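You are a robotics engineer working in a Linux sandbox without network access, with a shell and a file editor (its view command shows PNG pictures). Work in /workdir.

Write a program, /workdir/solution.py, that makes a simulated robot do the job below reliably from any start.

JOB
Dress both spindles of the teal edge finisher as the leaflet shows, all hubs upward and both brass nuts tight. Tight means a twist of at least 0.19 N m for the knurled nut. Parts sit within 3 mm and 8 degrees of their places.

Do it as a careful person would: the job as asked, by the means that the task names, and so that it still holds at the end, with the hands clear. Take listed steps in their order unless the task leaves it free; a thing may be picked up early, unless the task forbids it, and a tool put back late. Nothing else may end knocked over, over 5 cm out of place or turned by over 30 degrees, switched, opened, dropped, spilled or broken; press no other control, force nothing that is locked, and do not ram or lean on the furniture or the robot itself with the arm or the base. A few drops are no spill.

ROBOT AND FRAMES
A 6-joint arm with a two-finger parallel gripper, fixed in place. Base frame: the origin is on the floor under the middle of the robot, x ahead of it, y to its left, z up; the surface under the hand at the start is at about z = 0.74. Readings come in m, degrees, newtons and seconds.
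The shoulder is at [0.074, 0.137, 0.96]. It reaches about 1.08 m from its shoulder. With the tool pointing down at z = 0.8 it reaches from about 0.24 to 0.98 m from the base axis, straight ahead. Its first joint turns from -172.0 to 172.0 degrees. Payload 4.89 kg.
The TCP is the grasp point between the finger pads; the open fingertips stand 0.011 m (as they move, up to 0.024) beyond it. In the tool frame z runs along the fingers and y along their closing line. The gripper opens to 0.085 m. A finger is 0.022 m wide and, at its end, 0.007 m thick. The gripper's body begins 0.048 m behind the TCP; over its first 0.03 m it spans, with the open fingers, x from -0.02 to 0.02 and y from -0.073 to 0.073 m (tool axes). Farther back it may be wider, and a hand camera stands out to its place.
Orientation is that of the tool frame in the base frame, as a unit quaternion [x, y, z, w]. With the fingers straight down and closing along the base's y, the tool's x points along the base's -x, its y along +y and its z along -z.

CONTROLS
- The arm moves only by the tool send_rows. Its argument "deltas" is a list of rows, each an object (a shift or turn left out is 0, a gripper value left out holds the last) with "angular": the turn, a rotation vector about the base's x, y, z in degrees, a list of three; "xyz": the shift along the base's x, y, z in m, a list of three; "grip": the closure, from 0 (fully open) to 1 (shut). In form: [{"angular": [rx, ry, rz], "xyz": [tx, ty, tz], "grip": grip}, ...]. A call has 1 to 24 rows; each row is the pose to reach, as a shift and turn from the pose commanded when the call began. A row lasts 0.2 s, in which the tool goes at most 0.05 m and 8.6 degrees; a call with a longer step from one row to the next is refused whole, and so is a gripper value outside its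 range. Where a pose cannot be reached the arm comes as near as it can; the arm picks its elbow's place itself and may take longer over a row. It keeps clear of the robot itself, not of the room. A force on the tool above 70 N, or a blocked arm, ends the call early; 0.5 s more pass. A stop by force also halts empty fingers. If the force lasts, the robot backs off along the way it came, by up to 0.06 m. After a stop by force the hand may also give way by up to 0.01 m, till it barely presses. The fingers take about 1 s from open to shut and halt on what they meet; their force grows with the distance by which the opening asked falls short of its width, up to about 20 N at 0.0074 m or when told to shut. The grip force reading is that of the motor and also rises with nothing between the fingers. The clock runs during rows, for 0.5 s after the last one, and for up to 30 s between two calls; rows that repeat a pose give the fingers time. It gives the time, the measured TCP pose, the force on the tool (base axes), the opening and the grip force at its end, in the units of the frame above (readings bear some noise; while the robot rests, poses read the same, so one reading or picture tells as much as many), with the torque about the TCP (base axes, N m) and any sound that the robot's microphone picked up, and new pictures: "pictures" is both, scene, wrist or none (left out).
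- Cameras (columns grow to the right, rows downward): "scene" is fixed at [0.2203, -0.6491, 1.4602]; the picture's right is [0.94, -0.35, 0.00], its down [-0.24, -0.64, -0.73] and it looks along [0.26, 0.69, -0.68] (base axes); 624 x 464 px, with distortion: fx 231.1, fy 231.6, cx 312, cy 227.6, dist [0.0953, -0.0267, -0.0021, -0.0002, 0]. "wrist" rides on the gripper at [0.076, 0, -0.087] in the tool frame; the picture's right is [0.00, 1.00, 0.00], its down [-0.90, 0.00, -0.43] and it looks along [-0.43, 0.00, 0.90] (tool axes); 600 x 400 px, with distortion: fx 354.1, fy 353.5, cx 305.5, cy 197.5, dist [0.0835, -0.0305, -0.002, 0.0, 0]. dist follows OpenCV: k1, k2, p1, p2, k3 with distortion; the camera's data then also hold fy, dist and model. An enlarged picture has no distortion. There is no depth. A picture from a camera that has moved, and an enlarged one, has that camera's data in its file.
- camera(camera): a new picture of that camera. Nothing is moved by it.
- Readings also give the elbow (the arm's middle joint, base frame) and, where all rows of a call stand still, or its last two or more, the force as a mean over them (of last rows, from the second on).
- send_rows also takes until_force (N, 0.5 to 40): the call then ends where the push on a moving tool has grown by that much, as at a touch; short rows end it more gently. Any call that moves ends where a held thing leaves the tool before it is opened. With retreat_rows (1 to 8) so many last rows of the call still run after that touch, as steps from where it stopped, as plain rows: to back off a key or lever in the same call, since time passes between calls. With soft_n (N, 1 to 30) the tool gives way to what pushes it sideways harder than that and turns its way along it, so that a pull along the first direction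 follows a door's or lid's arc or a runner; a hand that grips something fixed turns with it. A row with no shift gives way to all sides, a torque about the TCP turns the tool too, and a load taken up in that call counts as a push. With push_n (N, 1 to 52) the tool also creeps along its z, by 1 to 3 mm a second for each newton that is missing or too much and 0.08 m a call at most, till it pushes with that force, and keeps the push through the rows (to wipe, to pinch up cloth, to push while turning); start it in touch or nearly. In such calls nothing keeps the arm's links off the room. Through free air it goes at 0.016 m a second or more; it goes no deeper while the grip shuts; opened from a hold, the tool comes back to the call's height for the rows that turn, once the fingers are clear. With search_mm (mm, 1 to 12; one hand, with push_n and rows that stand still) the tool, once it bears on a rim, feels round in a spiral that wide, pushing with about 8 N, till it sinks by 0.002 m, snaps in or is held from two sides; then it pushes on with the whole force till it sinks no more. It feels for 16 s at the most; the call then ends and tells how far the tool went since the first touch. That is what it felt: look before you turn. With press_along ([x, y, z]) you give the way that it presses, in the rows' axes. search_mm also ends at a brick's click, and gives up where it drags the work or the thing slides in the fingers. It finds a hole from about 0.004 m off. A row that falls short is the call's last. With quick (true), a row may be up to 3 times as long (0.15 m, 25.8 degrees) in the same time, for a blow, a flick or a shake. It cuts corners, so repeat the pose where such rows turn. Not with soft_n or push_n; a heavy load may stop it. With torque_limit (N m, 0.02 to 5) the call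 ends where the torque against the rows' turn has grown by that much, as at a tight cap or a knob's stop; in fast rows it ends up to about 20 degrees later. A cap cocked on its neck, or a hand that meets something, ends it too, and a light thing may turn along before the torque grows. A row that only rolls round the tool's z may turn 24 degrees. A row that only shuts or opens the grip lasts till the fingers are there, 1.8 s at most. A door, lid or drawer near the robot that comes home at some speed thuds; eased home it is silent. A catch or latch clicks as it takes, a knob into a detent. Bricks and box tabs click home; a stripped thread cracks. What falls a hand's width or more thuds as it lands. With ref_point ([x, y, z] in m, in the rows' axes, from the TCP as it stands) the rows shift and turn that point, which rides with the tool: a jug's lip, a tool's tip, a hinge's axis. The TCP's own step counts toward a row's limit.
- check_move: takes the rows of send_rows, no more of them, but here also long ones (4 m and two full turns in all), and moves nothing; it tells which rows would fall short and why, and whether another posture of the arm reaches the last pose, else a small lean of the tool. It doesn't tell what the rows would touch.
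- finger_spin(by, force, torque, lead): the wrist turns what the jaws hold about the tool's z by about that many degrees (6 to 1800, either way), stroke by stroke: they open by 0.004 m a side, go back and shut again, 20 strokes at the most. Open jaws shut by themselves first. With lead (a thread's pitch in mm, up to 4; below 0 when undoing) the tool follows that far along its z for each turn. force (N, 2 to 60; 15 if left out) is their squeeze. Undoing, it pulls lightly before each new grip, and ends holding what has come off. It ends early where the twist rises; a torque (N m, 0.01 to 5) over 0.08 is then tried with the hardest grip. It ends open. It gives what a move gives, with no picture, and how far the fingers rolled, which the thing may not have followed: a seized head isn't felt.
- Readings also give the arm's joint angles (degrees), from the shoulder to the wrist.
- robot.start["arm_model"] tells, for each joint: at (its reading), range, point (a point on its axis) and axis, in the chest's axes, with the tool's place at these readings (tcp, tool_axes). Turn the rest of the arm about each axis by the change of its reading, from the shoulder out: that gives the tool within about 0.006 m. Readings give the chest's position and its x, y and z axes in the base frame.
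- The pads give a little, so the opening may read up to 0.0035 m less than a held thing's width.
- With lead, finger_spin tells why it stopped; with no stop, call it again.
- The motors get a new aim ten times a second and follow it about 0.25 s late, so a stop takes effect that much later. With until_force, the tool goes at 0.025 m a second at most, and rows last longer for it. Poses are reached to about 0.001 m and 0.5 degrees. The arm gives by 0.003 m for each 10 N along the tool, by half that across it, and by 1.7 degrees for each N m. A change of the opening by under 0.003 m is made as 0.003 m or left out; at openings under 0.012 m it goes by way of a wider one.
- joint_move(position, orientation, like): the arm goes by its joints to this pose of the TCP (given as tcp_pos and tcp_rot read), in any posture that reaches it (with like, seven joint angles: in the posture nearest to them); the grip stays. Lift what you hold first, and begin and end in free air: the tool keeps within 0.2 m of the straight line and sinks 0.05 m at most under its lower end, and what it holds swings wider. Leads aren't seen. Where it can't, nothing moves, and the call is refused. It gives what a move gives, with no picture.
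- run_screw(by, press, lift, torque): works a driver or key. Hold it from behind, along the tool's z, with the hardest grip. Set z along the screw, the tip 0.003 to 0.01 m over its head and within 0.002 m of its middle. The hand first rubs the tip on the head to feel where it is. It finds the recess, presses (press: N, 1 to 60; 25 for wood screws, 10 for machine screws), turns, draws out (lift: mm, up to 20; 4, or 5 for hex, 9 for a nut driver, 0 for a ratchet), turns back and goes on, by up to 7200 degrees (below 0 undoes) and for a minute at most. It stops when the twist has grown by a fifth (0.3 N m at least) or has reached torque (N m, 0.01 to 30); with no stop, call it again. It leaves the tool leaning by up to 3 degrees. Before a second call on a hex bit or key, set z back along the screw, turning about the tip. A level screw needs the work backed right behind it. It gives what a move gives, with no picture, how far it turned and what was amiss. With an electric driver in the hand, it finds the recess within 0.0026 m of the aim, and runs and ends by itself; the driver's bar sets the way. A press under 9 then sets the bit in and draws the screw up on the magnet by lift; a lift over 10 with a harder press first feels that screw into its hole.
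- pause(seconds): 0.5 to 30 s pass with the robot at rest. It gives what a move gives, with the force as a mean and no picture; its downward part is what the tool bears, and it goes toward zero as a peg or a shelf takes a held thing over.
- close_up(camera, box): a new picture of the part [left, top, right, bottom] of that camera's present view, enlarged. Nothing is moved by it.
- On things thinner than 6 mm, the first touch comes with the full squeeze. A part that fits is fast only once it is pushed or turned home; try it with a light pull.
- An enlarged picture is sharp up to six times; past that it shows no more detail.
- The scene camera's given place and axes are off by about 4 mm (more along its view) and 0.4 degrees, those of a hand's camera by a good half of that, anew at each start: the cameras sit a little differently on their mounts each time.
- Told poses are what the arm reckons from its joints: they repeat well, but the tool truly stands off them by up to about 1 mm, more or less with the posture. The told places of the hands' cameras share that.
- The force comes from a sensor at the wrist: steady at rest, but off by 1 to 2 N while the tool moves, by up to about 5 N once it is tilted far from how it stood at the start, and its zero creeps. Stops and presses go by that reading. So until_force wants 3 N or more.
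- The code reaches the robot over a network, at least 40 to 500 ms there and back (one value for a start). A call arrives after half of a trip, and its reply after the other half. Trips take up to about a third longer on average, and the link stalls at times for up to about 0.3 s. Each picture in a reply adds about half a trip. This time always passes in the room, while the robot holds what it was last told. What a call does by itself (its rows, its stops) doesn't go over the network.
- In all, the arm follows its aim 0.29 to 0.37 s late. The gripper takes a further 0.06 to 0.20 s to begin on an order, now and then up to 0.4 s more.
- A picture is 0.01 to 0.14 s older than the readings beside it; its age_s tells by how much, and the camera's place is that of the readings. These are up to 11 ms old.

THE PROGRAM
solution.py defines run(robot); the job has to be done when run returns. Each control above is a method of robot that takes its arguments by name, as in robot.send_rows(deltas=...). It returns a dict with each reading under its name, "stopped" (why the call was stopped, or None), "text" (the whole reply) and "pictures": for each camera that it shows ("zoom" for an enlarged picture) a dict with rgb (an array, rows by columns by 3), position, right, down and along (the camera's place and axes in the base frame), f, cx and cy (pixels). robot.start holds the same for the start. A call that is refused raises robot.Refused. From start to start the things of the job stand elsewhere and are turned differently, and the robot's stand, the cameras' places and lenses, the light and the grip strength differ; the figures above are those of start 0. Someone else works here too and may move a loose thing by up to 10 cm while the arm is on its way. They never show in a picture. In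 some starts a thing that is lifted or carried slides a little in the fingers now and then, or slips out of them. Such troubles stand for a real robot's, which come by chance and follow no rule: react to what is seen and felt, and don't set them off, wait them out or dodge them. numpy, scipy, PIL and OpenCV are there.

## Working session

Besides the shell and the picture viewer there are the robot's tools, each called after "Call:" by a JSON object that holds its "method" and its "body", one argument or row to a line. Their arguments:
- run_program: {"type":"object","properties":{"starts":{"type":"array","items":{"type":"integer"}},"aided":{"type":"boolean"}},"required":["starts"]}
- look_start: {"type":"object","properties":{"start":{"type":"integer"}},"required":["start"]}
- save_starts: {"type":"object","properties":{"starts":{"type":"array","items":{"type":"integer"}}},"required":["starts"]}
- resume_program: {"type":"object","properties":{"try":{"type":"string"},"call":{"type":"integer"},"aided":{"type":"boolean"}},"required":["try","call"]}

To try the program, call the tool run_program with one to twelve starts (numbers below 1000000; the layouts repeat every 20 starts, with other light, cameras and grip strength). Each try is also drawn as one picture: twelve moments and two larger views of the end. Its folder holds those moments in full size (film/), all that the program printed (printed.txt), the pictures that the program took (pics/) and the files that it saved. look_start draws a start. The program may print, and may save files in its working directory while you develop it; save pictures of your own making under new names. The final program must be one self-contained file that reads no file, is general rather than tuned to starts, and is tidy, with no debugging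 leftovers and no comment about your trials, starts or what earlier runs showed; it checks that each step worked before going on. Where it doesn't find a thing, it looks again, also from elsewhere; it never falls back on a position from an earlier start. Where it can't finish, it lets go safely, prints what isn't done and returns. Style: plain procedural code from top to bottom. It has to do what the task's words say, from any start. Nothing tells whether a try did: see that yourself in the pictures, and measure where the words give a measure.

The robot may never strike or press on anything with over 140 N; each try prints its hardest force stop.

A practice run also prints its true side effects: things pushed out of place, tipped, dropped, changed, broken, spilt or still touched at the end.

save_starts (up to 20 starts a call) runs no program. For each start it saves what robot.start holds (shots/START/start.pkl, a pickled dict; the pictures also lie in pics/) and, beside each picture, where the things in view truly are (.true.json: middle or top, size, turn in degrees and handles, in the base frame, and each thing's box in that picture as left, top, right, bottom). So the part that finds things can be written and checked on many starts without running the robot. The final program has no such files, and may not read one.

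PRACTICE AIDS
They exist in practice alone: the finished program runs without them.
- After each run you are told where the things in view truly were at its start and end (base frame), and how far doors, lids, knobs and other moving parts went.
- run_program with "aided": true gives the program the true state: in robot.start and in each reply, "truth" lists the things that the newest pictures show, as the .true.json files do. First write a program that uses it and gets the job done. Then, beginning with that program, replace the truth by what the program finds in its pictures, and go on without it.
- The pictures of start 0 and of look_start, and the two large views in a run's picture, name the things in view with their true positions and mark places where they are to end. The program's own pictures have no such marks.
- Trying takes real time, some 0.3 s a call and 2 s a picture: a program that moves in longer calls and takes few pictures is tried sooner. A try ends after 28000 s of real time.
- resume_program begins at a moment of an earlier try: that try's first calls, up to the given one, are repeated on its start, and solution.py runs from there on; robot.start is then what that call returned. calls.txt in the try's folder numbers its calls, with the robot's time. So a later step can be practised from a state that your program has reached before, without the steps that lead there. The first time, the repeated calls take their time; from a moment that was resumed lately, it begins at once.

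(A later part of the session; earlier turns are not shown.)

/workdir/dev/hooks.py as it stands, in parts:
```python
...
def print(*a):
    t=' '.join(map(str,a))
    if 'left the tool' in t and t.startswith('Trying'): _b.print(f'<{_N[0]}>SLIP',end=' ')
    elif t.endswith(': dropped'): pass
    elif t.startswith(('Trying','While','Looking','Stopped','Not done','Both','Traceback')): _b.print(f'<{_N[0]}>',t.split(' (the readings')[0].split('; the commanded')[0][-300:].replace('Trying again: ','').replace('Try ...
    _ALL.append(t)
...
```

View /workdir/runs/053_start9301/film.png

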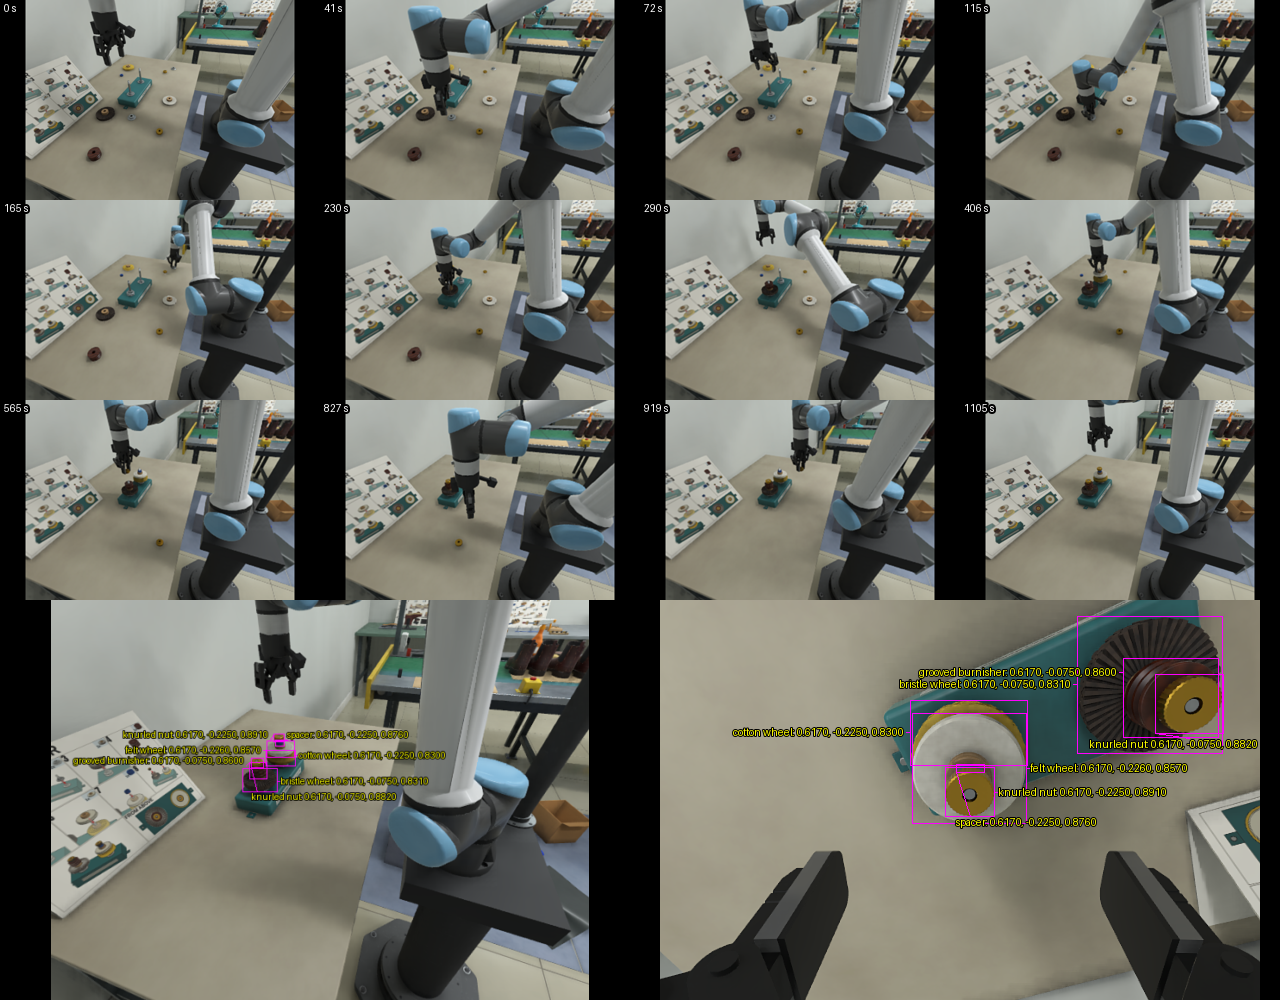

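```bash
cd /workdir; cmp solution.py dev/main_v10.py && echo same; cmp solution.py dev/main.py && echo same_main; wc -l solution.py; ls; ls dev; ls tries 2>/dev/null | tail -25
```

```text
same
same_main
1251 solution.py
dev
pics
runs
shots
solution.py
start0
003_zoom.png
004_zoom.png
005_zoom.png
006_zoom.png
007_zoom.png
011_zoom.png
012_zoom.png
a.png
b.png
build.sh
cal.pkl
cal.py
det.py
ed.py
exp1.py
exp10.py
exp11.py
exp12.py
exp2.py
exp3.py
exp4.py
exp5.py
exp6.py
exp7.py
exp8.py
exp9.py
expbase.py
exph.py
geo.py
hooks.py
layouts.pkl
leaf.png
lib0.py
m_scene0.png
m_scene1.png
m_wrist0.png
m_wrist1.png
main.py
main_tmp.py
main_v1.py
main_v10.py
main_v2.py
main_v3.py
main_v4.py
main_v5.py
main_v6.py
main_v7.py
main_v8.py
main_v9.py
margins.py
mont.py
o101.png
o107.png
odd.py
pics.py
resume.py
sheet.py
slips.py
sp.png
spins.sh
stats.py
t1.py
t10.py
t11.py
t12.py
t13.py
t14.py
t15.py
t16.py
t17.py
t18.py
t19.py
t2.py
t20.py
t21.py
t22.py
t23.py
t24.py
t25.py
t26.py
t27.py
t28.py
t29.py
t3.py
t30.py
t31.py
t32.py
t4.py
t5.py
t6.py
t7.py
t8.py
t9.py
```

```bash
cd /workdir; sed -n 1,330p solution.py
```

```text
"""Dresses both spindles of the edge finisher as its leaflet shows.

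Lengths are in m and angles in degrees, in the base frame. The hand's pose is
[x, y, z, yaw, tilt, bank]: at yaw 0 the fingers close along y and the camera is on the
robot's side; a positive tilt points the fingers ahead, a positive bank to the left.
"""
import re
from collections import namedtuple
from itertools import combinations, product
from types import SimpleNamespace

import cv2
import numpy as np
from scipy.ndimage import gaussian_filter1d, maximum_filter1d
from scipy.optimize import least_squares, minimize
from scipy.spatial.transform import Rotation

# radius, disc: of the widest piece; hub: radius where it is gripped;
# grip: height of the fingertips over the part's underside.
Part = namedtuple('Part', 'radius disc hub height grip colour')
PARTS = {
    'flange': Part(0.024, 0.004, 0.014, 0.014, 0.0055, 'steel'),
    'bristle wheel': Part(0.050, 0.018, 0.018, 0.030, 0.0195, 'dark'),
    'burnisher': Part(0.024, 0.028, 0.024, 0.028, 0.0120, 'red'),
    'cotton wheel': Part(0.050, 0.016, 0.018, 0.028, 0.0175, 'yellow'),
    'felt wheel': Part(0.045, 0.014, 0.018, 0.026, 0.0155, 'white'),
    'spacer': Part(0.013, 0.012, 0.013, 0.012, 0.0015, 'blue'),
    'nut': Part(0.017, 0.016, 0.017, 0.016, 0.0030, 'yellow'),
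}
STEPS = [('flange', 'left'), ('flange', 'right'), ('bristle wheel', 'left'), ('burnisher', 'left'),
         ('cotton wheel', 'right'), ('felt wheel', 'right'), ('spacer', 'right'),
         ('nut', 'left'), ('nut', 'right')]
HEX_BORE, ROUND_BORE = 0.00635, 0.005235    # from the middle to the wall
BOSS_RADIUS, BOSS_HEIGHT = 0.0105, 0.005    # of the boss on a nut's underside
NUT_TWIST, NUT_PITCH = 0.25, 1.5            # N m, mm

# width: of what is gripped; slack: how much too high the hand may stop; slide: a shift before the fingers close;
# rest: tilt and bank for setting the part down; level: whether it then stands upright.
Grasp = namedtuple('Grasp', 'pose width opening slack slide rest level')

# The finisher; heights are over the table.
HOUSING_HALF = np.array([0.060, 0.138])
HOUSING_TOP, COLLAR_LEVEL, FIRST_SEAT = 0.050, 0.0525, 0.062
COLLAR_RADIUS, TIP_RADIUS, SPINDLE_GAP = 0.0238, 0.00396, 0.150
TIP = {'left': 0.149, 'right': 0.157}
THREAD, NUT_LEAD_IN = 0.019, 0.0055         # how far under the tip the hexagon begins, and a nut first rests

# The robot.
FULL_OPENING, PALM = 0.0852, 0.048
SHOULDER = np.array([0.06, 0.0, 0.96])
ARM_LENGTH, ARM_FOLDED, ARM_OFFSET, WRIST_LINK, HAND_LENGTH = 0.805, 0.320, 0.127, 0.100, 0.242
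CARRY, HIGH, SURVEY = 0.225, 0.295, 0.380   # heights of the TCP over the table
TILTS = (-62, -45, -30, -20, -10, 0, 10, 20, 27, 33, 39, 45, 53)  # beyond 53 the camera hangs below the fingers
PINCH_BANK, PINCH_OPENING = 52, 0.040       # for taking a wheel by its edge
COLLISION = 3000                            # the cost of a pose at which the hand would meet something
UP = np.array([0.0, 0.0, 1.0])

# The map of the table, and colours against the table's own:
# log brightness, log red/green, log blue/green, spread of brightness, spread of hue.
CELL = 0.002
CORNER = np.array([0.2, -0.8])
GRID = CORNER + CELL * np.stack(np.mgrid[0:520, 0:750], -1)
COLOURS = {
    'table': (0.0, 0.0, 0.0, 0.25, 0.025),
    'steel': (-0.1, -0.07, 0.12, 0.3, 0.04),
    'white': (0.3, -0.03, 0.07, 0.08, 0.03),
    'dark': (-1.1, 0.06, 0.05, 0.3, 0.07),
    'yellow': (-0.3, 0.15, -0.8, 0.4, 0.2),
    'red': (-0.85, 0.36, 0.0, 0.3, 0.12),
    'blue': (-0.5, -0.4, 0.62, 0.4, 0.17),
    'teal': (-0.35, -0.64, 0.15, 0.4, 0.14),
    'wood': (0.0, 0.2, -0.17, 0.3, 0.07),
}


class Setback(Exception):
    """A step did not work."""


class Missing(Setback):
    """A whole search did not turn up a part."""


# ---------------------------------------------------------------- moving

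def altered(record, **changes):
    return SimpleNamespace(**{**vars(record), **changes})


def pose_at(xy, z, yaw, tilt=0, bank=0):
    return np.array([xy[0], xy[1], z, yaw, tilt, bank], float)


def orientation(yaw, tilt=0, bank=0):
    return Rotation.from_euler('ZYX', [yaw, 180 - tilt, -bank], degrees=True)


def direction(angle):
    return np.stack([np.cos(np.radians(angle)), np.sin(np.radians(angle))], -1)


def unit(vector):
    return vector / np.linalg.norm(vector)


def wrap(angle, period):
    return (angle + period / 2) % period - period / 2


def bearing(xy):
    return np.degrees(np.arctan2(xy[1] - SHOULDER[1], xy[0] - SHOULDER[0]))


def finger_reach(opening):
    """How far the fingertips stand beyond the TCP."""
    return np.interp(opening, [0, 0.013, 0.0255, 0.0384, 0.0516, 0.0684, 0.0852],
                     [0.0243, 0.0247, 0.0243, 0.0233, 0.0211, 0.0173, 0.0113])


def wrist_joints(pose):
    """Where the forearm ends at this pose, and where the wrist's next joint is, to the left of that."""
    axis = orientation(*pose[3:]).apply([0, 0, 1])
    centre = pose[:3] - HAND_LENGTH * axis - SHOULDER
    swing = np.arcsin(ARM_OFFSET / max(np.hypot(*centre[:2]), ARM_OFFSET))
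    sideways = np.r_[direction(np.degrees(np.arctan2(centre[1], centre[0]) - swing) + 90), 0]
    joint = SHOULDER + centre + WRIST_LINK * unit(np.cross(sideways, axis))
    return joint - ARM_OFFSET * sideways, joint


def in_reach(pose):
    return np.linalg.norm(wrist_joints(pose)[0] - SHOULDER) < ARM_LENGTH


def take_over_pose(job):
    """Takes the measured pose for the commanded one."""
    job.rotation = Rotation.from_quat(job.reading['tcp_rot'])
    yaw, pitch, bank = (job.rotation * orientation(0).inv()).as_euler('ZYX', degrees=True)
    rough = job.reading['joint angles'][0] - job.reading['joint angles'][-1]
    job.pose = np.r_[job.reading['tcp_pos'], rough + wrap(yaw - rough, 360), -pitch, bank]


def move(job, goal, step=0.04, touch=None):
    """Goes straight to a pose. Returns False if a touch of so many newtons ended the move."""
    start, way = job.pose, goal - job.pose
    count = int(np.ceil(max(np.linalg.norm(way[:3]) / step, np.linalg.norm(way[3:]) / 7, 1)))
    poses = [*np.linspace(start, goal, count + 1)[1:], goal]
    guard = {'until_force': touch} if touch else {}
    for first in range(0, len(poses), 24):
        batch = poses[first:first + 24]
        rows = [{'xyz': (pose[:3] - job.pose[:3]).tolist(),
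                 'angular': (orientation(*pose[3:]) * job.rotation.inv()).as_rotvec(degrees=True).tolist()}
                for pose in batch]
        job.reading = job.robot.send_rows(deltas=rows, **guard)
        job.pose = batch[-1]
        reached, stopped = np.array(job.reading['tcp_pos']), job.reading['stopped']
        touched = bool(touch and stopped and 'as much as was asked' in stopped)
        if touched:
            job.pose = start + way * ((reached - start[:3]) @ way[:3]) / (way[:3] @ way[:3])
        elif stopped or np.linalg.norm(reached - job.pose[:3]) > 0.005:
            take_over_pose(job)
            raise Setback(stopped or 'the arm fell short of a pose')
        job.rotation = orientation(*job.pose[3:])
        if touched:
            return False
    return True


def move_to_height(job, z, **how):
    return move(job, np.r_[job.pose[:2], z, job.pose[3:]], **how)


def rise(job):
    if job.pose[2] < job.table + job.carry - 0.001:
        move_to_height(job, job.table + job.carry, step=0.025)


def pulled_into_reach(pose):
    pose = pose.copy()
    while not in_reach(pose) and np.linalg.norm(pose[:2] - SHOULDER[:2]) > 0.4:
        pose[:2] -= 0.005 * direction(bearing(pose))
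    return pose


def overhead(job, pose):
    return np.r_[pose[:2], job.table + job.carry, pose[3:]]


def travel(job, pose):
    """Goes over a pose at carrying height; with the hand upright where the direct way is out of reach."""
    goal = overhead(job, pose)
    if not all(in_reach(waypoint) for waypoint in np.linspace(job.pose, goal, 12)[1:-1]):
        for end in (job.pose, goal):
            move(job, pulled_into_reach(pose_at(end, end[2], end[3])))
    move(job, goal)


def set_opening(job, opening):
    closure = float(np.clip(1 - opening / FULL_OPENING, 0, 1))
    job.reading = job.robot.send_rows(deltas=[{'grip': closure}])


def holds(job, width):
    return -0.005 < job.reading['gripper_width'] - width < 0.012 and job.reading['grasp_force'] > 5


# ---------------------------------------------------------------- the hand's camera

def as_view(picture):
    return SimpleNamespace(
        rgb=picture['rgb'].astype(np.float32), position=np.array(picture['position']),
        axes=np.array([picture['right'], picture['down'], picture['along']]),
        focal=np.array([picture['f'], picture.get('fy', picture['f'])]),
        centre=np.array([picture['cx'], picture['cy']]), dist=picture.get('dist', np.zeros(5)))


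def corrected(view, error):
    """The view with its camera shifted and turned, in its own axes, by the mount's error."""
    return altered(view, position=view.position + error[:3] @ view.axes,
                   axes=Rotation.from_rotvec(error[3:]).as_matrix() @ view.axes)


def project(view, points):
    local = (points - view.position) @ view.axes.T
    x, y = local[..., 0] / local[..., 2], local[..., 1] / local[..., 2]
    k1, k2, p1, p2, k3 = view.dist
    r2 = x * x + y * y
    radial = 1 + r2 * (k1 + r2 * (k2 + r2 * k3))
    return view.centre + view.focal * np.stack([x * radial + 2 * p1 * x * y + p2 * (r2 + 2 * x * x),
                                                y * radial + 2 * p2 * x * y + p1 * (r2 + 2 * y * y)], -1)


def sample(view, points):
    """The picture's colours at a grid of points in the room."""
    pixels = np.clip(project(view, points), -1, 9999).astype(np.float32)
    return cv2.remap(view.rgb, pixels[..., 0], pixels[..., 1], cv2.INTER_LINEAR, borderMode=cv2.BORDER_REPLICATE)


def along_sight(view, point, z):
    """The point at height z that the camera sees in the same place."""
    return view.position + (point - view.position) * (z - view.position[2]) / (point[2] - view.position[2])


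def wide_picture(job):
    return job.robot.camera(camera='wrist')['pictures']['wrist']


def close_view(job, point, radius):
    """An enlarged picture of what lies within that radius of a point."""
    tool = Rotation.from_quat(job.reading['tcp_rot'])
    camera = corrected(altered(job.camera, position=job.reading['tcp_pos'] + tool.apply(job.camera.position),
                               axes=tool.apply(job.camera.axes)), job.camera_error)
    size = np.array(camera.rgb.shape[1::-1])
    half = size / size[1] * np.clip(camera.focal[0] * radius / np.linalg.norm(point - camera.position), 34, 190)
    middle = np.clip(project(camera, point), half, size - half)
    box = [int(edge) for edge in np.r_[middle - half, middle + half]]
    return corrected(as_view(job.robot.close_up(camera='wrist', box=box)['pictures']['zoom']), job.camera_error)


# ---------------------------------------------------------------- outlines in enlarged pictures

def circle(radius):
    normals = direction(np.arange(0, 360, 6))
    return SimpleNamespace(points=radius * normals, normals=normals, spins=[0])


def hexagon(apothem):
    """A hexagon with a corner on its x axis."""
    angles = np.repeat(np.arange(30, 360, 60), 9)
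    along = np.tile(np.linspace(-0.45, 0.45, 9), 6)[:, None]
    return SimpleNamespace(points=apothem * (direction(angles) + along * direction(angles + 90)),
                           normals=direction(angles), spins=np.arange(-30, 30, 4))


def bore(kind):
    return circle(ROUND_BORE) if kind == 'nut' else hexagon(HEX_BORE)


def in_room(face, flat, origin=1):
    """Puts flat points on a face [x, y, z, yaw, pitch, spin]; with origin 0, flat directions."""
    axes = Rotation.from_euler('ZYZ', face[3:], degrees=True).as_matrix()
    return origin * face[:3] + flat @ axes[:, :2].T


def edge_map(image, blur):
    """For each pixel a complex number: how clear an edge is there, up to 1, at twice its normal's angle."""
    dx, dy = np.gradient(cv2.GaussianBlur(np.sqrt(image + 4), (0, 0), blur), axis=(0, 1))
    energy = (dx * dx + dy * dy).sum(2)
    return ((dx + 1j * dy) ** 2).sum(2) / (energy + 6 * np.median(energy) + 1e-5)


def search_outline(view, outline, face, reach):
    """Slides and spins an outline within a face's plane. Returns the best face and its match, up to 1."""
    pixel = 0.00015
    slack = int(reach / pixel)
    half = slack + int(np.linalg.norm(outline.points, axis=1).max() / pixel) + 2
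    image = sample(view, in_room(face, pixel * np.stack(np.mgrid[-half:half + 1, -half:half + 1], -1)))
    edges, best, best_match = edge_map(image, 1.3), face, -1
    for spin in outline.spins:
        turn = complex(*direction(spin))
        match = np.zeros((2 * slack + 1, 2 * slack + 1))
        for point, normal in zip(outline.points @ [1, 1j] * turn / pixel, outline.normals @ [1, 1j] * turn):
            i, j = half - slack + round(point.real), half - slack + round(point.imag)
            match += (edges[i:i + 2 * slack + 1, j:j + 2 * slack + 1] / normal ** 2).real / len(outline.points)
        if match.max() > best_match:
            shift = pixel * (np.array(np.unravel_index(match.argmax(), match.shape)) - slack)
            best, best_match = np.r_[in_room(face, shift), face[3:5], face[5] + spin], match.max()
    return best, best_match


def best_outline(view, outline, reach, faces):
    return max((search_outline(view, outline, face, reach) for face in faces), key=lambda found: found[1])


def fit_outline(view, outline, face, rise_by=0.0, pitch_by=0.0):
    """Fits an outline to the edges near it; its height and pitch may change by about so much.

    Returns the face and the share of the outline that lies on an edge.
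    """
    freedom = np.array([0.01, 0.01, rise_by, 0, pitch_by, 20 * (len(outline.spins) > 1)])
    tangents = outline.normals @ [[0, 1], [-1, 0]]
    guess, change = face, np.zeros(6)
    for span in (0.0009, 0.0006, 0.0004):
        points, normals, along = in_room(face, outline.points), *(
            in_room(face, flat, 0) for flat in (outline.normals, tangents))
        steps = np.arange(-span - 0.0003, span + 0.0003, 0.00002)
        lines = points[:, None] + normals[:, None] * steps[:, None]
        profile = sum(sample(view, lines + shift * along[:, None]) for shift in np.linspace(-4e-4, 4e-4, 7))
        slope = np.linalg.norm(gaussian_filter1d(profile, 4, axis=1, order=1), axis=2)
        crests = slope * (slope == maximum_filter1d(slope, 7, axis=1)) * (abs(steps) <= span)
        outermost = ((crests >= 0.4 * crests.max(1)[:, None]) * np.arange(len(steps))).argmax(1)
```

```bash
cd /workdir; grep -n "^def " solution.py | sed -n 30,200p | tr '\n' ' '; echo; sed -n '/^def slide_on/,$p' solution.py
```

```text
278:def in_room(face, flat, origin=1): 284:def edge_map(image, blur): 291:def search_outline(view, outline, face, reach): 310:def best_outline(view, outline, reach, faces): 314:def fit_outline(view, outline, face, rise_by=0.0, pitch_by=0.0): 346:def measure_flat(job, entry, reach): 360:def cylinders(kind): 371:def leaning(lean, towards): 375:def resting_height(kind, axis): 380:def visible_edges(kind, axis, sight): 398:def edge_match(views, kind, middles, axis): 412:def fit_pose(views, kind, xy, floors): 434:def with_edges(view, point): 443:def disc_kernel(inner, outer): 449:def share_around(mask, seen, inner, outer): 456:def distance_from(xy): 460:def cells(points): 465:def on_housing(job, xy, margin=0.0): 471:def within_range(xy): 475:def colour_chart(job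, picture): 498:def peaks(score, spacing): 508:def round_patches(chart, colour, ground, inner, radius): 516:def note_leaflet(job, chart): 525:def loose_part(kind, xy, floor, score, settled=False): 531:def trust(entry): 536:def middle_of(entry): 540:def spindle_at(job, places): 546:def place_seen(job, view, point, part, floors): 559:def note_parts(job, chart): 578:def note_changes(job, kind, charts): 595:def forget_gone_parts(job, chart): 605:def sweep(job, attempt): 619:def list_parts(job, charts): 626:def look_around(job, kind, attempt): 636:def height_map(job, leave_out=None): 658:def room_map(free): 662:def free_spots(job): 680:def find_spindles(job, charts): 694:def set_spindles(job, left, right): 699:def feel_table(job): 713:def sight_spindles(job, twist, reach): 732:def calibrate(job, attempt): 755:def get_bearings(job): 779:def hand_points(opening): 792:def surroundings(job, opening, leave_out=None): 802:def pose_cost(job, around, pose): 814:def least_crowded(job, options, opening, leave_out=None): 821:def is_taken_up(job, kind, middle): 832:def measure_fallen(job, entry): 856:def look_at(job, entry): 869:def find_part(job, kind): 883:def pad_pose(point, depth, width, yaw, tilt, lean=0): 891:def side_grasp(kind, middle, axis, yaw, tilt): 912:def edge_grasp(kind, middle, axis, yaw, bank): 924:def turns_for(slant, step): 929:def repeat_cost(entry, pose): 933:def plan_grasp(job, entry): 952:def reach_for(job, pose, opening, slack): 961:def lift(job, entry, grasp): 976:def push_goals(job, entry, level): 989:def plan_push(job, entry): 1010:def push_clear(job, entry): 1023:def pick_up(job, entry): 1042:def let_go(job, by=0.013): 1047:def put_down(job): 1068:def take_upright(job, kind): 1077:def gets_shut_in(job, entry, kind, side): 1085:def make_room(job, kind, side): 1098:def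 seat_height(job, side): 1102:def measure_held(job): 1115:def line_up(job, side, offset): 1133:def slide_on(job, side): 1150:def tighten(job, side): 1165:def height_on_spindle(job, kind, side): 1181:def free_hand(job): 1199:def dress(job, kind, side): 1234:def run(robot): 
def slide_on(job, side):
    """Lowers the held part down a spindle and lets go; where it is held up, lifts it and lines it up anew."""
    held, tip = job.held, job.table + TIP[side]
    if held.kind == 'nut':
        rest, engaged = tip - NUT_LEAD_IN, tip - NUT_LEAD_IN + 0.002
    else:
        rest, engaged = seat_height(job, side), tip - THREAD - 0.004
    for offset in (0, 0, 10, -10, 20, -20, 30):
        line_up(job, side, offset)
        move_to_height(job, max(rest + held.drop - 0.004, tip - PALM + 0.003), step=0.003, touch=7)
        if job.pose[2] - held.drop < engaged:
            let_go(job)
            return
        rise(job)
    raise Setback(f'the {held.kind} does not go on the spindle')


def tighten(job, side):
    """Runs the nut between the open fingers down its spindle until it is tight."""
    move(job, pose_at(job.spindles[side], job.pose[2], job.pose[3]))
    for _ in range(6):
        job.reading = job.robot.finger_spin(by=1080, lead=NUT_PITCH, torque=NUT_TWIST, force=20)
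        take_over_pose(job)
        stopped = job.reading['stopped'] or ''
        slipped_at = re.search(r'at about ([\d.]+) N m', stopped)
        if 'rose to the torque' in stopped or slipped_at and float(slipped_at[1]) > 0.21:
            return
        if stopped and not slipped_at:
            raise Setback(stopped)
    raise Setback('the nut does not come tight')


def height_on_spindle(job, kind, side):
    """Looks at a spindle. Returns the height of this part's underside there, or None if it is not on it."""
    part, spindle, seat, tip = PARTS[kind], job.spindles[side], seat_height(job, side), job.table + TIP[side]
    travel(job, pose_at(spindle - 0.03 * direction(bearing(spindle)), tip, bearing(spindle)))
    set_opening(job, FULL_OPENING)
    view = close_view(job, np.r_[spindle, (seat + tip) / 2 + part.height], 0.05)
    outline = bore(kind) if kind == 'nut' else circle(part.hub - 0.0002)
    face, match = best_outline(view, outline, 0.0005, [
        np.r_[spindle, level + part.height, 0, 0, 0] for level in np.arange(seat - 0.002, tip + 0.002, 0.001)])
    _, green, blue = np.median(sample(view, in_room(face, circle(0.011).points)[None])[0], 0)
    needed = 0.25 if part.hub < part.radius else 0.36  # a hub stands out less, against its own disc
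    if match < needed or kind == 'nut' and blue > 0.6 * green:
        return None
    return face[2] - part.height


def free_hand(job):
    """Leaves the hand empty and raised. Returns whether a part has to be looked for."""
    for attempt in range(5):
        try:
            held, job.reading = job.held, job.robot.pause(seconds=0.5)
            if held and holds(job, held.grasp.width):
                if attempt < 3:
                    put_down(job)
                    return False
                move_to_height(job, job.table, step=0.003, touch=4)  # onto whatever lies below
            let_go(job)
            rise(job)
            return held is not None
        except Setback as setback:
            print('While backing off:', setback)
    raise Setback('the hand cannot be freed')


def dress(job, kind, side):
    """Fits one part, and looks at the spindle after each attempt."""
    part, spindle, height, searches = PARTS[kind], job.spindles[side], None, 0
    for _ in range(15):
        done = lost = False
        try:
            if height is None:
                make_room(job, kind, side)
                take_upright(job, kind)
                slide_on(job, side)
            else:
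                _, grasp = side_grasp(kind, np.r_[spindle, height + part.height / 2], UP, bearing(spindle), 0)
                reach_for(job, grasp.pose, grasp.opening, grasp.slack)
                if kind != 'nut':
                    lift(job, loose_part(kind, spindle, height, 0), grasp)
                    slide_on(job, side)
            if kind == 'nut':
                tighten(job, side)
            rise(job)
            done = True
        except (Setback, job.robot.Refused) as setback:
            print('Trying again:', setback)
            searches += isinstance(setback, Missing)
            lost = free_hand(job)
        height = height_on_spindle(job, kind, side)
        if height is not None and height < seat_height(job, side) + 0.0015 and (done or kind != 'nut'):
            job.dressed[side].append(kind)
            return
        if height is None and searches == 2:
            break
        if height is None and (lost or done):
            look_around(job, kind, 0)
    raise Setback(f'the {kind} could not be fitted on the {side} spindle')


def run(robot):
    job = SimpleNamespace(robot=robot, reading=robot.start, table=0.74, camera_error=np.zeros(6), held=None,
                          carry=CARRY, first_pictures=None, leaflet=np.zeros(GRID.shape[:2], np.uint8), loose=[],
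                          to_do=list(STEPS), dressed={'left': [], 'right': []})
    take_over_pose(job)
    job.camera = as_view(robot.start['pictures']['wrist'])
    job.camera.position = job.rotation.inv().apply(job.camera.position - job.pose[:3])
    job.camera.axes = job.rotation.inv().apply(job.camera.axes)
    try:
        get_bearings(job)
        while job.to_do:
            dress(job, *job.to_do[0])
            job.to_do.pop(0)
        move_to_height(job, job.table + HIGH)
        print('Both spindles are dressed and both nuts are tight.')
    except (Setback, robot.Refused) as setback:
        print('Stopped:', setback)
        print('Not done:', ', '.join(f'{kind} ({side})' for kind, side in job.to_do))
```

```bash
cd /workdir; sed -n 322,345p runs/053_start9301/calls.txt | cut -c1-250; cat runs/053_start9301/printed.txt; cat dev/hooks.py; cat dev/resume.py; cat dev/build.sh
```

```text
322 845.2 s send_rows
323 850.9 s send_rows
324 855.1 s send_rows
325 855.3 s close_up
326 856.8 s send_rows
327 858.4 s send_rows
328 860.0 s send_rows
329 862.7 s send_rows
330 866.1 s send_rows
331 866.4 s close_up
332 867.9 s send_rows
333 872.1 s send_rows
334 873.3 s send_rows
335 874.5 s pause
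336 876.0 s send_rows
337 878.2 s send_rows
338 880.6 s send_rows
339 886.3 s send_rows
340 887.8 s send_rows
341 890.4 s send_rows
342 892.3 s send_rows
343 894.0 s send_rows
344 894.3 s close_up
345 896.3 s send_rows
Trying again: stopped in row 4: the held thing left the tool; the commanded pose is now the measured one
Trying again: stopped in row 5: the held thing left the tool; the commanded pose is now the measured one
Trying again: stopped in row 3: the force on the tool passed its limit at 70 N (the readings are from after the stop); the commanded pose is now the measured one
Both spindles are dressed and both nuts are tight.


# ---- development hooks
import time as _time, pickle as _pickle, traceback as _tb
_N=[0]; _TRUTH=[None]; _ALL=[]
import builtins as _b
def print(*a):
    t=' '.join(map(str,a))
    if 'left the tool' in t and t.startswith('Trying'): _b.print(f'<{_N[0]}>SLIP',end=' ')
    elif t.endswith(': dropped'): pass
    elif t.startswith(('Trying','While','Looking','Stopped','Not done','Both','Traceback')): _b.print(f'<{_N[0]}>',t.split(' (the readings')[0].split('; the commanded')[0][-300:].replace('Trying again: ','').replace('Trying: ',''))
    _ALL.append(t)
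def _f(v):
    if isinstance(v,np.ndarray): return str(np.round(v,4).tolist())
    if isinstance(v,(float,np.floating)): return f'{v:.4f}'
    if isinstance(v,(tuple,list)): return '('+', '.join(_f(x) for x in v)+')'
    if isinstance(v,SimpleNamespace): return '{'+', '.join(f'{k}={_f(x)}' for k,x in vars(v).items() if k in('kind','xy','score','floor','drop','spin','axis','settled','misses'))+'}'
    return str(v)
def _trace(name,args=True):
    g=globals()[name]
    def w(*a,**k):
        r=g(*a,**k)
        print(f'  [{_N[0]}] {name}',_f([x for x in a if isinstance(x,str)]) if args else '','->',_f(r))
        return r
    globals()[name]=w
for _n in ('fit_outline','plan_grasp','free_spots','height_on_spindle','measure_held','find_part'): _trace(_n)
_trace('best_outline'); _trace('measure_flat'); _trace('measure_fallen'); _trace('fit_pose')
class _Robot:
    def __init__(s,r): s.r=r; s.start=r.start; s.Refused=r.Refused
    def __getattr__(s,n):
        def call(**k):
            _N[0]+=1
            r=getattr(s.r,n)(**k)
            if r.get('truth') and n in('camera','close_up'):
                _TRUTH[0]=r['truth']
                if n=='close_up': print(f'  [{_N[0]}] truth',[(t['name'],t['centre'],t['yaw'],t['tilt']) for t in r['truth'] if 'centre' in t and t['name']!='leaflet'][:4])
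            if n=='finger_spin': print(f'  [{_N[0]}] spin',' | '.join(l for l in r['text'].split('\n') if not l.startswith(('joint','elbow','chest','tcp_rot'))))
            elif n=='send_rows' and (r['stopped'] or r.get('sound') or 'until_force' in k or 'grip' in k['deltas'][0]):
                print(f"  [{_N[0]}] t={r['t']} p={r['tcp_pos']} F={r['contact_force']} T={r['wrist_torque']} w={r['gripper_width']} g={r['grasp_force']}",(r['stopped'] or '').replace("the force on the tool changed by as much as was asked; the commanded pose now lies on the row's line, as far along as the tool got",'TOUCH'),r.get('sound') or '')
            return r
        return call
_dress=dress
def dress(job,kind,side):
    _pickle.dump({k:v for k,v in vars(job).items() if k not in('robot','camera','reading','first_pictures')},open(f'job_{_N[0]}.pkl','wb'))
    print('=====',kind,side,'t',job.reading['t'],'call',_N[0]); return _dress(job,kind,side)
_gb=get_bearings
def get_bearings(job):
    _gb(job)
    print('table',_f(job.table),'spindles',_f(list(job.spindles.values())),'facing',_f(job.facing),'err',_f(job.camera_error),'bounds',_f(job.bounds))
    for e in job.loose: print('   ',_f(e))
    _pickle.dump({k:v for k,v in vars(job).items() if k not in('robot','camera','reading','first_pictures')},open('job.pkl','wb'))
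_run=run
def run(robot):
    try: _run(_Robot(robot))
    except Exception: print(_tb.format_exc())
    open('log.txt','w').write('\n'.join(_ALL))

def run(robot):
    R=_Robot(robot)
    job=SimpleNamespace(**_pickle.load(open(_JOB,'rb'))); job.robot=R; job.reading=robot.start; job.held=None; job.carry=CARRY
    try:
        take_over_pose(job)
        job.camera=as_view(R.camera(camera='wrist')['pictures']['wrist'])
        job.camera.position = job.rotation.inv().apply(job.camera.position - job.pose[:3]); job.camera.axes = job.rotation.inv().apply(job.camera.axes)
        import json,glob
        def pic(f):
            c=json.load(open(f.replace('.png','.json'))); c['rgb']=cv2.imread(f)[:,:,::-1].copy(); return c
        job.first_pictures=[pic(f) for f in sorted(glob.glob(_JOB.rsplit('/',1)[0]+'/pics/0??_wrist.png'))[1:10]]
        _prepare(job)
        for _ in range(_STEPS):
            dress(job,*job.to_do[0]); job.to_do.pop(0)
    except Exception: print(_tb.format_exc())
    open('log.txt','w').write('\n'.join(_ALL))
#!/bin/sh
cd /workdir
if [ "$1" = final ]; then cp dev/main.py solution.py; else cat dev/main.py dev/hooks.py > solution.py; fi
python3 -c "import ast;ast.parse(open('solution.py').read())" && wc -l solution.py
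```

```bash
cd /workdir; sed -n '/^def let_go/,/^def take_upright/p;/^def measure_held/,/^def slide_on/p' solution.py
cat > solution.py <<'E'
import numpy as np
def show(tag, r):
    print(tag, r['t'], r['tcp_pos'], 'F', r['contact_force'], 'T', r['wrist_torque'], 'w', r['gripper_width'], r['grasp_force'], r['stopped'])
def run(robot):
    print(robot.start['text'][:700])
    show('start', robot.start)
    robot.close_up(camera='wrist', box=[185, 120, 425, 280])
    robot.camera(camera='scene')
    show('pause', robot.pause(seconds=0.5))
    for i in range(8):
        r = robot.send_rows(deltas=[{'xyz': [0, 0, 0.002]}, {'xyz': [0, 0, 0.002]}])
        show(f'up{i}', r)
        if r['stopped'] or abs(r['contact_force'][2]) > 25:
            break
    robot.close_up(camera='wrist', box=[185, 120, 425, 280])
E
```

```text
def let_go(job, by=0.013):
    set_opening(job, job.reading['gripper_width'] + by)
    job.held, job.carry = None, CARRY


def put_down(job):
    """Sets the held part on a free spot of the table, as nearly upright as the hand can turn it."""
    held, part, options = job.held, PARTS[job.held.kind], []
    rise(job)
    for rank, spot in enumerate(free_spots(job)):
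        for turn in range(-120, 121, 30):
            angles = bearing(spot) + turn, *held.grasp.rest
            place = np.r_[spot, job.table + part.height / 2] - orientation(*angles).apply(held.middle)
            options.append((10 * rank + 0.1 * abs(turn), np.r_[place, angles], spot))
    cost, pose, spot = least_crowded(job, options, held.grasp.opening)
    if cost == np.inf:
        raise Setback(f'there is no room for the {held.kind}')
    travel(job, pose)
    move_to_height(job, pose[2] + 0.07, step=0.02)
    if move_to_height(job, pose[2] - 0.015, step=0.003, touch=4):
        raise Setback(f'the {held.kind} did not come to rest on the table')
    let_go(job, FULL_OPENING if pose[5] else 0.013)
    job.loose.append(loose_part(held.kind, spot, job.table, score=1.0, settled=held.grasp.level))
    rise(job)


def take_upright(job, kind):
def measure_held(job):
    """The top face of the part in the fingers."""
    kind = job.held.kind
    top = np.array(job.reading['tcp_pos']) + [0, 0, PARTS[kind].height - job.held.drop]
    view = close_view(job, top, 0.02)
    face, match = best_outline(view, bore(kind), 0.008, [
        np.r_[top - [0, 0, sag], job.pose[3], pitch, 0] for sag in (0, 0.005) for pitch in (0, -8, 8)])
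    face, share = fit_outline(view, bore(kind), face, rise_by=0.004, pitch_by=8)
    if match < 0.4 or share < 0.6:
        raise Setback(f'the {kind} does not sit well in the fingers')
    return face


def line_up(job, side, offset):
    """Brings the held part level over a spindle, with its bore turned that far from the hexagon's likely turn."""
    held, spindle, aim = job.held, job.spindles[side], job.facing + offset
    yaw = bearing(spindle)
    if held.kind != 'nut':
        yaw += wrap(aim - held.spin - yaw, 60)
    move(job, pose_at(spindle, job.table + CARRY, yaw, job.pose[4]))
    for _ in range(4):
        face = measure_held(job)
        held.drop, held.spin = job.reading['tcp_pos'][2] - face[2] + PARTS[held.kind].height, face[5]
        turn = 0 if held.kind == 'nut' else wrap(aim - face[3] - face[5], 60)
        lean = face[4] if abs(face[4]) > 1.5 else 0
        move(job, job.pose + np.r_[spindle - face[:2], 0, turn, lean, 0])
        if abs(turn) < 2 and lean == 0:
            return
    raise Setback(f'the {held.kind} keeps shifting in the fingers')


def slide_on(job, side):
```

Call:
{"method": "resume_program", "body": {
  "try": "053_start9301",
  "call": 333
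}}

```text
start 9301: the program ran to its end; ended at 885 s after 12 calls; force stops 0; side effects: fin nut is still touched; picture: runs/054_start9301/film.png
truly, at the start (base frame, m): steel flange middle [0.544, 0.061, 0.747], turned 3.0 degrees; bristle wheel middle [0.694, 0.087, 0.755], turned -20.0 degrees; grooved burnisher middle [0.584, 0.305, 0.754], turned -106.0 degrees; steel flange middle [0.47, -0.588, 0.747], turned 153.0 degrees; cotton wheel middle [0.859, -0.47, 0.754], turned -92.0 degrees; felt wheel middle [0.382, -0.141, 0.753], turned 101.0 degrees; spacer middle [0.845, -0.33, 0.746], turned -22.0 degrees; knurled nut middle [0.362, 0.109, 0.748], turned -161.0 degrees; knurled nut middle [0.522, -0.5, 0.748], turned 139.0 degrees; leaflet middle [0.904, 0.18, 0.873], turned -92.0 degrees
truly, at the end (base frame, m): bristle wheel middle [0.617, -0.075, 0.831], turned -30.0 degrees; grooved burnisher middle [0.617, -0.075, 0.86], turned -150.0 degrees; cotton wheel middle [0.617, -0.225, 0.83], turned -90.0 degrees; felt wheel middle [0.617, -0.226, 0.857], turned 90.0 degrees; spacer middle [0.617, -0.225, 0.876], turned -30.0 degrees; knurled nut middle [0.617, -0.225, 0.916], turned -105.0 degrees; knurled nut middle [0.617, -0.075, 0.882], turned -176.0 degrees
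t: 872.1
tcp_pos: [0.6165, -0.2247, 0.9211]
tcp_rot: [0.189, 0.982, 0.0, 0.002]
contact_force: [1.4, 0.5, 1.0]
wrist_torque: [-0.14, 0.18, 0.0]
gripper_width: 0.0337
grasp_force: 32.6
joint angles: [-34.9, 19.9, 0.0, 100.2, 120.3, 89.9, -13.1]
elbow: [0.183, -0.0768, 1.36]
joints allow a turn about the tool's z of: [180.0, -160.0]
chest position: [0.0, -0.0001, 0.96]
chest axes: [[1.0, 0.0, 0.0], [0.0, 1.0, 0.0], [0.0, 0.0, 1.0]]
stopped in row 17: the force on the tool changed by as much as was asked; the commanded pose now lies on the row's line, as far along as the tool got
start 872.1 [0.6165, -0.2247, 0.9211] F [1.4, 0.5, 1.0] T [-0.14, 0.18, 0.0] w 0.0337 32.6 stopped in row 17: the force on the tool changed by as much as was asked; the commanded pose now lies on the row's line, as far along as the tool got
pause 874.1 [0.6165, -0.2247, 0.9211] F [0.9, 0.8, 0.4] T [-0.16, 0.11, 0.0] w 0.0337 32.6 None
up0 875.4 [0.6166, -0.2248, 0.9233] F [0.2, 0.2, -0.3] T [-0.06, 0.02, -0.01] w 0.0337 32.3 None
up1 876.7 [0.6168, -0.2248, 0.9249] F [0.3, 0.2, -0.6] T [-0.02, 0.03, -0.02] w 0.0337 32.5 None
up2 877.9 [0.6166, -0.225, 0.9274] F [0.7, 0.3, -0.2] T [-0.05, 0.08, 0.0] w 0.0337 32.8 None
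up3 879.2 [0.6168, -0.225, 0.9293] F [0.9, 0.7, 0.2] T [-0.09, 0.11, 0.01] w 0.0337 32.2 None
up4 880.4 [0.6165, -0.225, 0.9311] F [0.5, 0.8, 0.0] T [-0.11, 0.07, -0.01] w 0.0337 32.6 None
up5 881.7 [0.6166, -0.2249, 0.9334] F [1.1, 0.5, 0.3] T [-0.09, 0.14, 0.0] w 0.0337 32.5 None
up6 883.0 [0.6165, -0.225, 0.9351] F [0.8, 0.3, 0.1] T [-0.06, 0.09, 0.01] w 0.0337 32.5 None
up7 884.2 [0.6168, -0.225, 0.9377] F [1.2, 0.5, -0.1] T [-0.08, 0.13, 0.01] w 0.0337 33.3 None
```

```bash
cd /workdir; cp solution.py dev/exp13.py; cp dev/main_v10.py solution.py; cmp solution.py dev/main.py && echo restored; ls runs/054_start9301 runs/054_start9301/pics | head -40; ls runs/053_start9301/pics | tail -12
```

```text
restored
runs/054_start9301:
calls.txt
film
film.png
pics
printed.txt
solution.py

runs/054_start9301/pics:
385_zoom.json
385_zoom.png
386_scene.json
386_scene.png
396_zoom.json
396_zoom.png
394_zoom.json
394_zoom.png
397_wrist.json
397_wrist.png
398_zoom.json
398_zoom.png
403_zoom.json
403_zoom.png
410_zoom.json
410_zoom.png
423_zoom.json
423_zoom.png
```

```bash
cd /workdir; ls runs/053_start9301/pics | grep png | tr '\n' ' '; echo; cat dev/pics.py; cat dev/sheet.py; sed -n 333,375p runs/053_start9301/calls.txt | tr '\n' ';'
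```

```text
000_scene.png 000_wrist.png 005_wrist.png 007_wrist.png 010_wrist.png 012_wrist.png 015_wrist.png 017_wrist.png 020_wrist.png 022_wrist.png 025_wrist.png 034_zoom.png 036_zoom.png 039_zoom.png 041_zoom.png 045_zoom.png 048_zoom.png 050_zoom.png 053_zoom.png 058_wrist.png 059_zoom.png 066_zoom.png 074_zoom.png 085_zoom.png 089_wrist.png 090_zoom.png 096_zoom.png 103_zoom.png 105_zoom.png 115_zoom.png 119_wrist.png 120_zoom.png 126_zoom.png 133_zoom.png 142_zoom.png 145_wrist.png 146_zoom.png 153_zoom.png 159_zoom.png 168_zoom.png 171_wrist.png 172_zoom.png 192_wrist.png 193_zoom.png 199_zoom.png 205_zoom.png 214_zoom.png 217_wrist.png 218_zoom.png 224_zoom.png 230_zoom.png 239_zoom.png 242_wrist.png 243_zoom.png 249_zoom.png 255_zoom.png 264_zoom.png 267_wrist.png 268_zoom.png 274_zoom.png 284_zoom.png 288_wrist.png 291_wrist.png 293_wrist.png 295_wrist.png 297_wrist.png 299_wrist.png 301_wrist.png 303_wrist.png 305_wrist.png 309_wrist.png 310_zoom.png 315_zoom.png 321_zoom.png 336_zoom.png 339_wrist.png 341_zoom.png 343_zoom.png 345_zoom.png 362_wrist.png 364_zoom.png 367_zoom.png 369_zoom.png 374_zoom.png 380_zoom.png 394_zoom.png 397_wrist.png 398_zoom.png 403_zoom.png 410_zoom.png 423_zoom.png 
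import glob,sys
def files(d):
    calls=[l.split() for l in open(d+'/calls.txt')]
    out={}
    for name,suffix in (('close_up','zoom'),('camera','wrist')):
        fs=sorted((f for f in glob.glob(f'{d}/pics/*_{suffix}.png') if not f.endswith('000_wrist.png')),key=lambda f:int(f.split('/')[-1].split('_')[0]))
        ns=[int(c[0]) for c in calls if c[-1]==name]
        out.update(zip(ns[len(ns)-len(fs):],fs))
    return out
if __name__=='__main__':
    F=files(glob.glob('runs/'+sys.argv[1]+'*')[0] if not sys.argv[1].startswith('runs') else sys.argv[1]); print(*[F[int(n)] for n in sys.argv[2:]])
import cv2,glob,sys,numpy as np
def sheet(files,out,cols=3,size=(600,400)):
    ims=[]
    for f in files:
        im=cv2.resize(cv2.imread(f),size,interpolation=cv2.INTER_AREA)
        cv2.putText(im,'/'.join(f.split('/')[-3::2]),(5,20),0,0.5,(0,0,255),1)
        ims.append(im)
    while len(ims)%cols: ims.append(ims[0]*0)
    cv2.imwrite(out,np.vstack([np.hstack(ims[i:i+cols]) for i in range(0,len(ims),cols)]))
if __name__=='__main__':
    sheet(sys.argv[3:],sys.argv[1],int(sys.argv[2]))
333 872.1 s send_rows;334 873.3 s send_rows;335 874.5 s pause;336 876.0 s send_rows;337 878.2 s send_rows;338 880.6 s send_rows;339 886.3 s send_rows;340 887.8 s send_rows;341 890.4 s send_rows;342 892.3 s send_rows;343 894.0 s send_rows;344 894.3 s close_up;345 896.3 s send_rows;346 897.4 s send_rows;347 897.6 s camera;348 898.4 s close_up;349 900.1 s send_rows;350 901.8 s send_rows;351 907.4 s send_rows;352 911.7 s send_rows;353 911.9 s close_up;354 913.3 s send_rows;355 914.7 s send_rows;356 916.4 s send_rows;357 919.1 s send_rows;358 921.1 s send_rows;359 921.4 s close_up;360 922.8 s send_rows;361 927.3 s send_rows;362 928.9 s send_rows;363 930.2 s send_rows;364 997.6 s finger_spin;365 1062.6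 s finger_spin;366 1098.6 s finger_spin;367 1100.2 s send_rows;368 1101.5 s send_rows;369 1103.2 s send_rows;370 1103.4 s close_up;371 1105.0 s send_rows;
```

View /workdir/runs/054_start9301/pics/385_zoom.png

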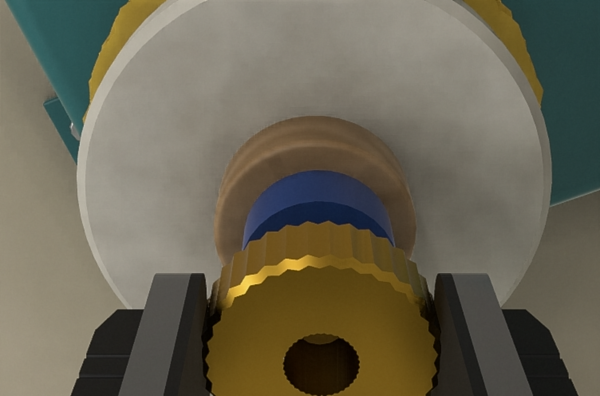

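```bash
cd /workdir; grep pause runs/053_start9301/calls.txt; cat > solution.py <<'E'
def run(robot):
    print(robot.start['text'][:900])
    robot.close_up(camera='wrist', box=[185, 120, 425, 280])
    robot.camera(camera='wrist')
E
```

```text
61 132.8 s pause
238 485.3 s pause
335 874.5 s pause
```

Call:
{"method": "resume_program", "body": {
  "try": "053_start9301",
  "call": 334
}}

```text
start 9301: the program ran to its end; ended at 875 s after 2 calls; force stops 0; side effects: fin nut is still touched; picture: runs/055_start9301/film.png
truly, at the start (base frame, m): steel flange middle [0.544, 0.061, 0.747], turned 3.0 degrees; bristle wheel middle [0.694, 0.087, 0.755], turned -20.0 degrees; grooved burnisher middle [0.584, 0.305, 0.754], turned -106.0 degrees; steel flange middle [0.47, -0.588, 0.747], turned 153.0 degrees; cotton wheel middle [0.859, -0.47, 0.754], turned -92.0 degrees; felt wheel middle [0.382, -0.141, 0.753], turned 101.0 degrees; spacer middle [0.845, -0.33, 0.746], turned -22.0 degrees; knurled nut middle [0.362, 0.109, 0.748], turned -161.0 degrees; knurled nut middle [0.522, -0.5, 0.748], turned 139.0 degrees; leaflet middle [0.904, 0.18, 0.873], turned -92.0 degrees
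truly, at the end (base frame, m): bristle wheel middle [0.617, -0.075, 0.831], turned -30.0 degrees; grooved burnisher middle [0.617, -0.075, 0.86], turned -150.0 degrees; cotton wheel middle [0.617, -0.225, 0.83], turned -90.0 degrees; felt wheel middle [0.617, -0.226, 0.857], turned 90.0 degrees; spacer middle [0.617, -0.225, 0.876], turned -30.0 degrees; knurled nut middle [0.617, -0.225, 0.936], turned -104.0 degrees; knurled nut middle [0.617, -0.075, 0.882], turned -176.0 degrees
t: 873.7
tcp_pos: [0.6163, -0.2246, 0.9611]
tcp_rot: [0.189, 0.982, 0.0, 0.002]
contact_force: [1.1, 0.6, 0.0]
wrist_torque: [-0.09, 0.17, 0.02]
gripper_width: 0.0337
grasp_force: 32.6
joint angles: [-35.0, 17.4, 0.0, 97.1, 114.7, 89.9, -13.1]
elbow: [0.168, -0.0668, 1.366]
joints allow a turn about the tool's z of: [180.0, -160.0]
chest position: [0.0, -0.0001, 0.96]
chest axes: [[1.0, 0.0, 0.0], [0.0, 1.0, 0.0], [0.0, 0.0, 1.0]]
```

```bash
cd /workdir; cp dev/main_v10.py solution.py; cmp solution.py dev/main.py && echo restored; ls runs/055*/pics
```

```text
restored
386_zoom.json
386_zoom.png
387_wrist.json
387_wrist.png
```

```bash
cd /workdir; cat > solution.py <<'E'
def show(tag, r):
    print(tag, r['t'], r['tcp_pos'], 'F', r['contact_force'], 'T', r['wrist_torque'], 'w', r['gripper_width'], r['stopped'])
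def run(robot):
    show('start', robot.start)
    show('guarded', robot.send_rows(deltas=[{'xyz': [0, 0, z]} for z in (0.003, 0.006, 0.009, 0.012, 0.012)], until_force=15))
    show('fast', robot.send_rows(deltas=[{'xyz': [0, 0, z]} for z in (0.016, 0.032, 0.032)]))
E
```

```text
(no output)
```

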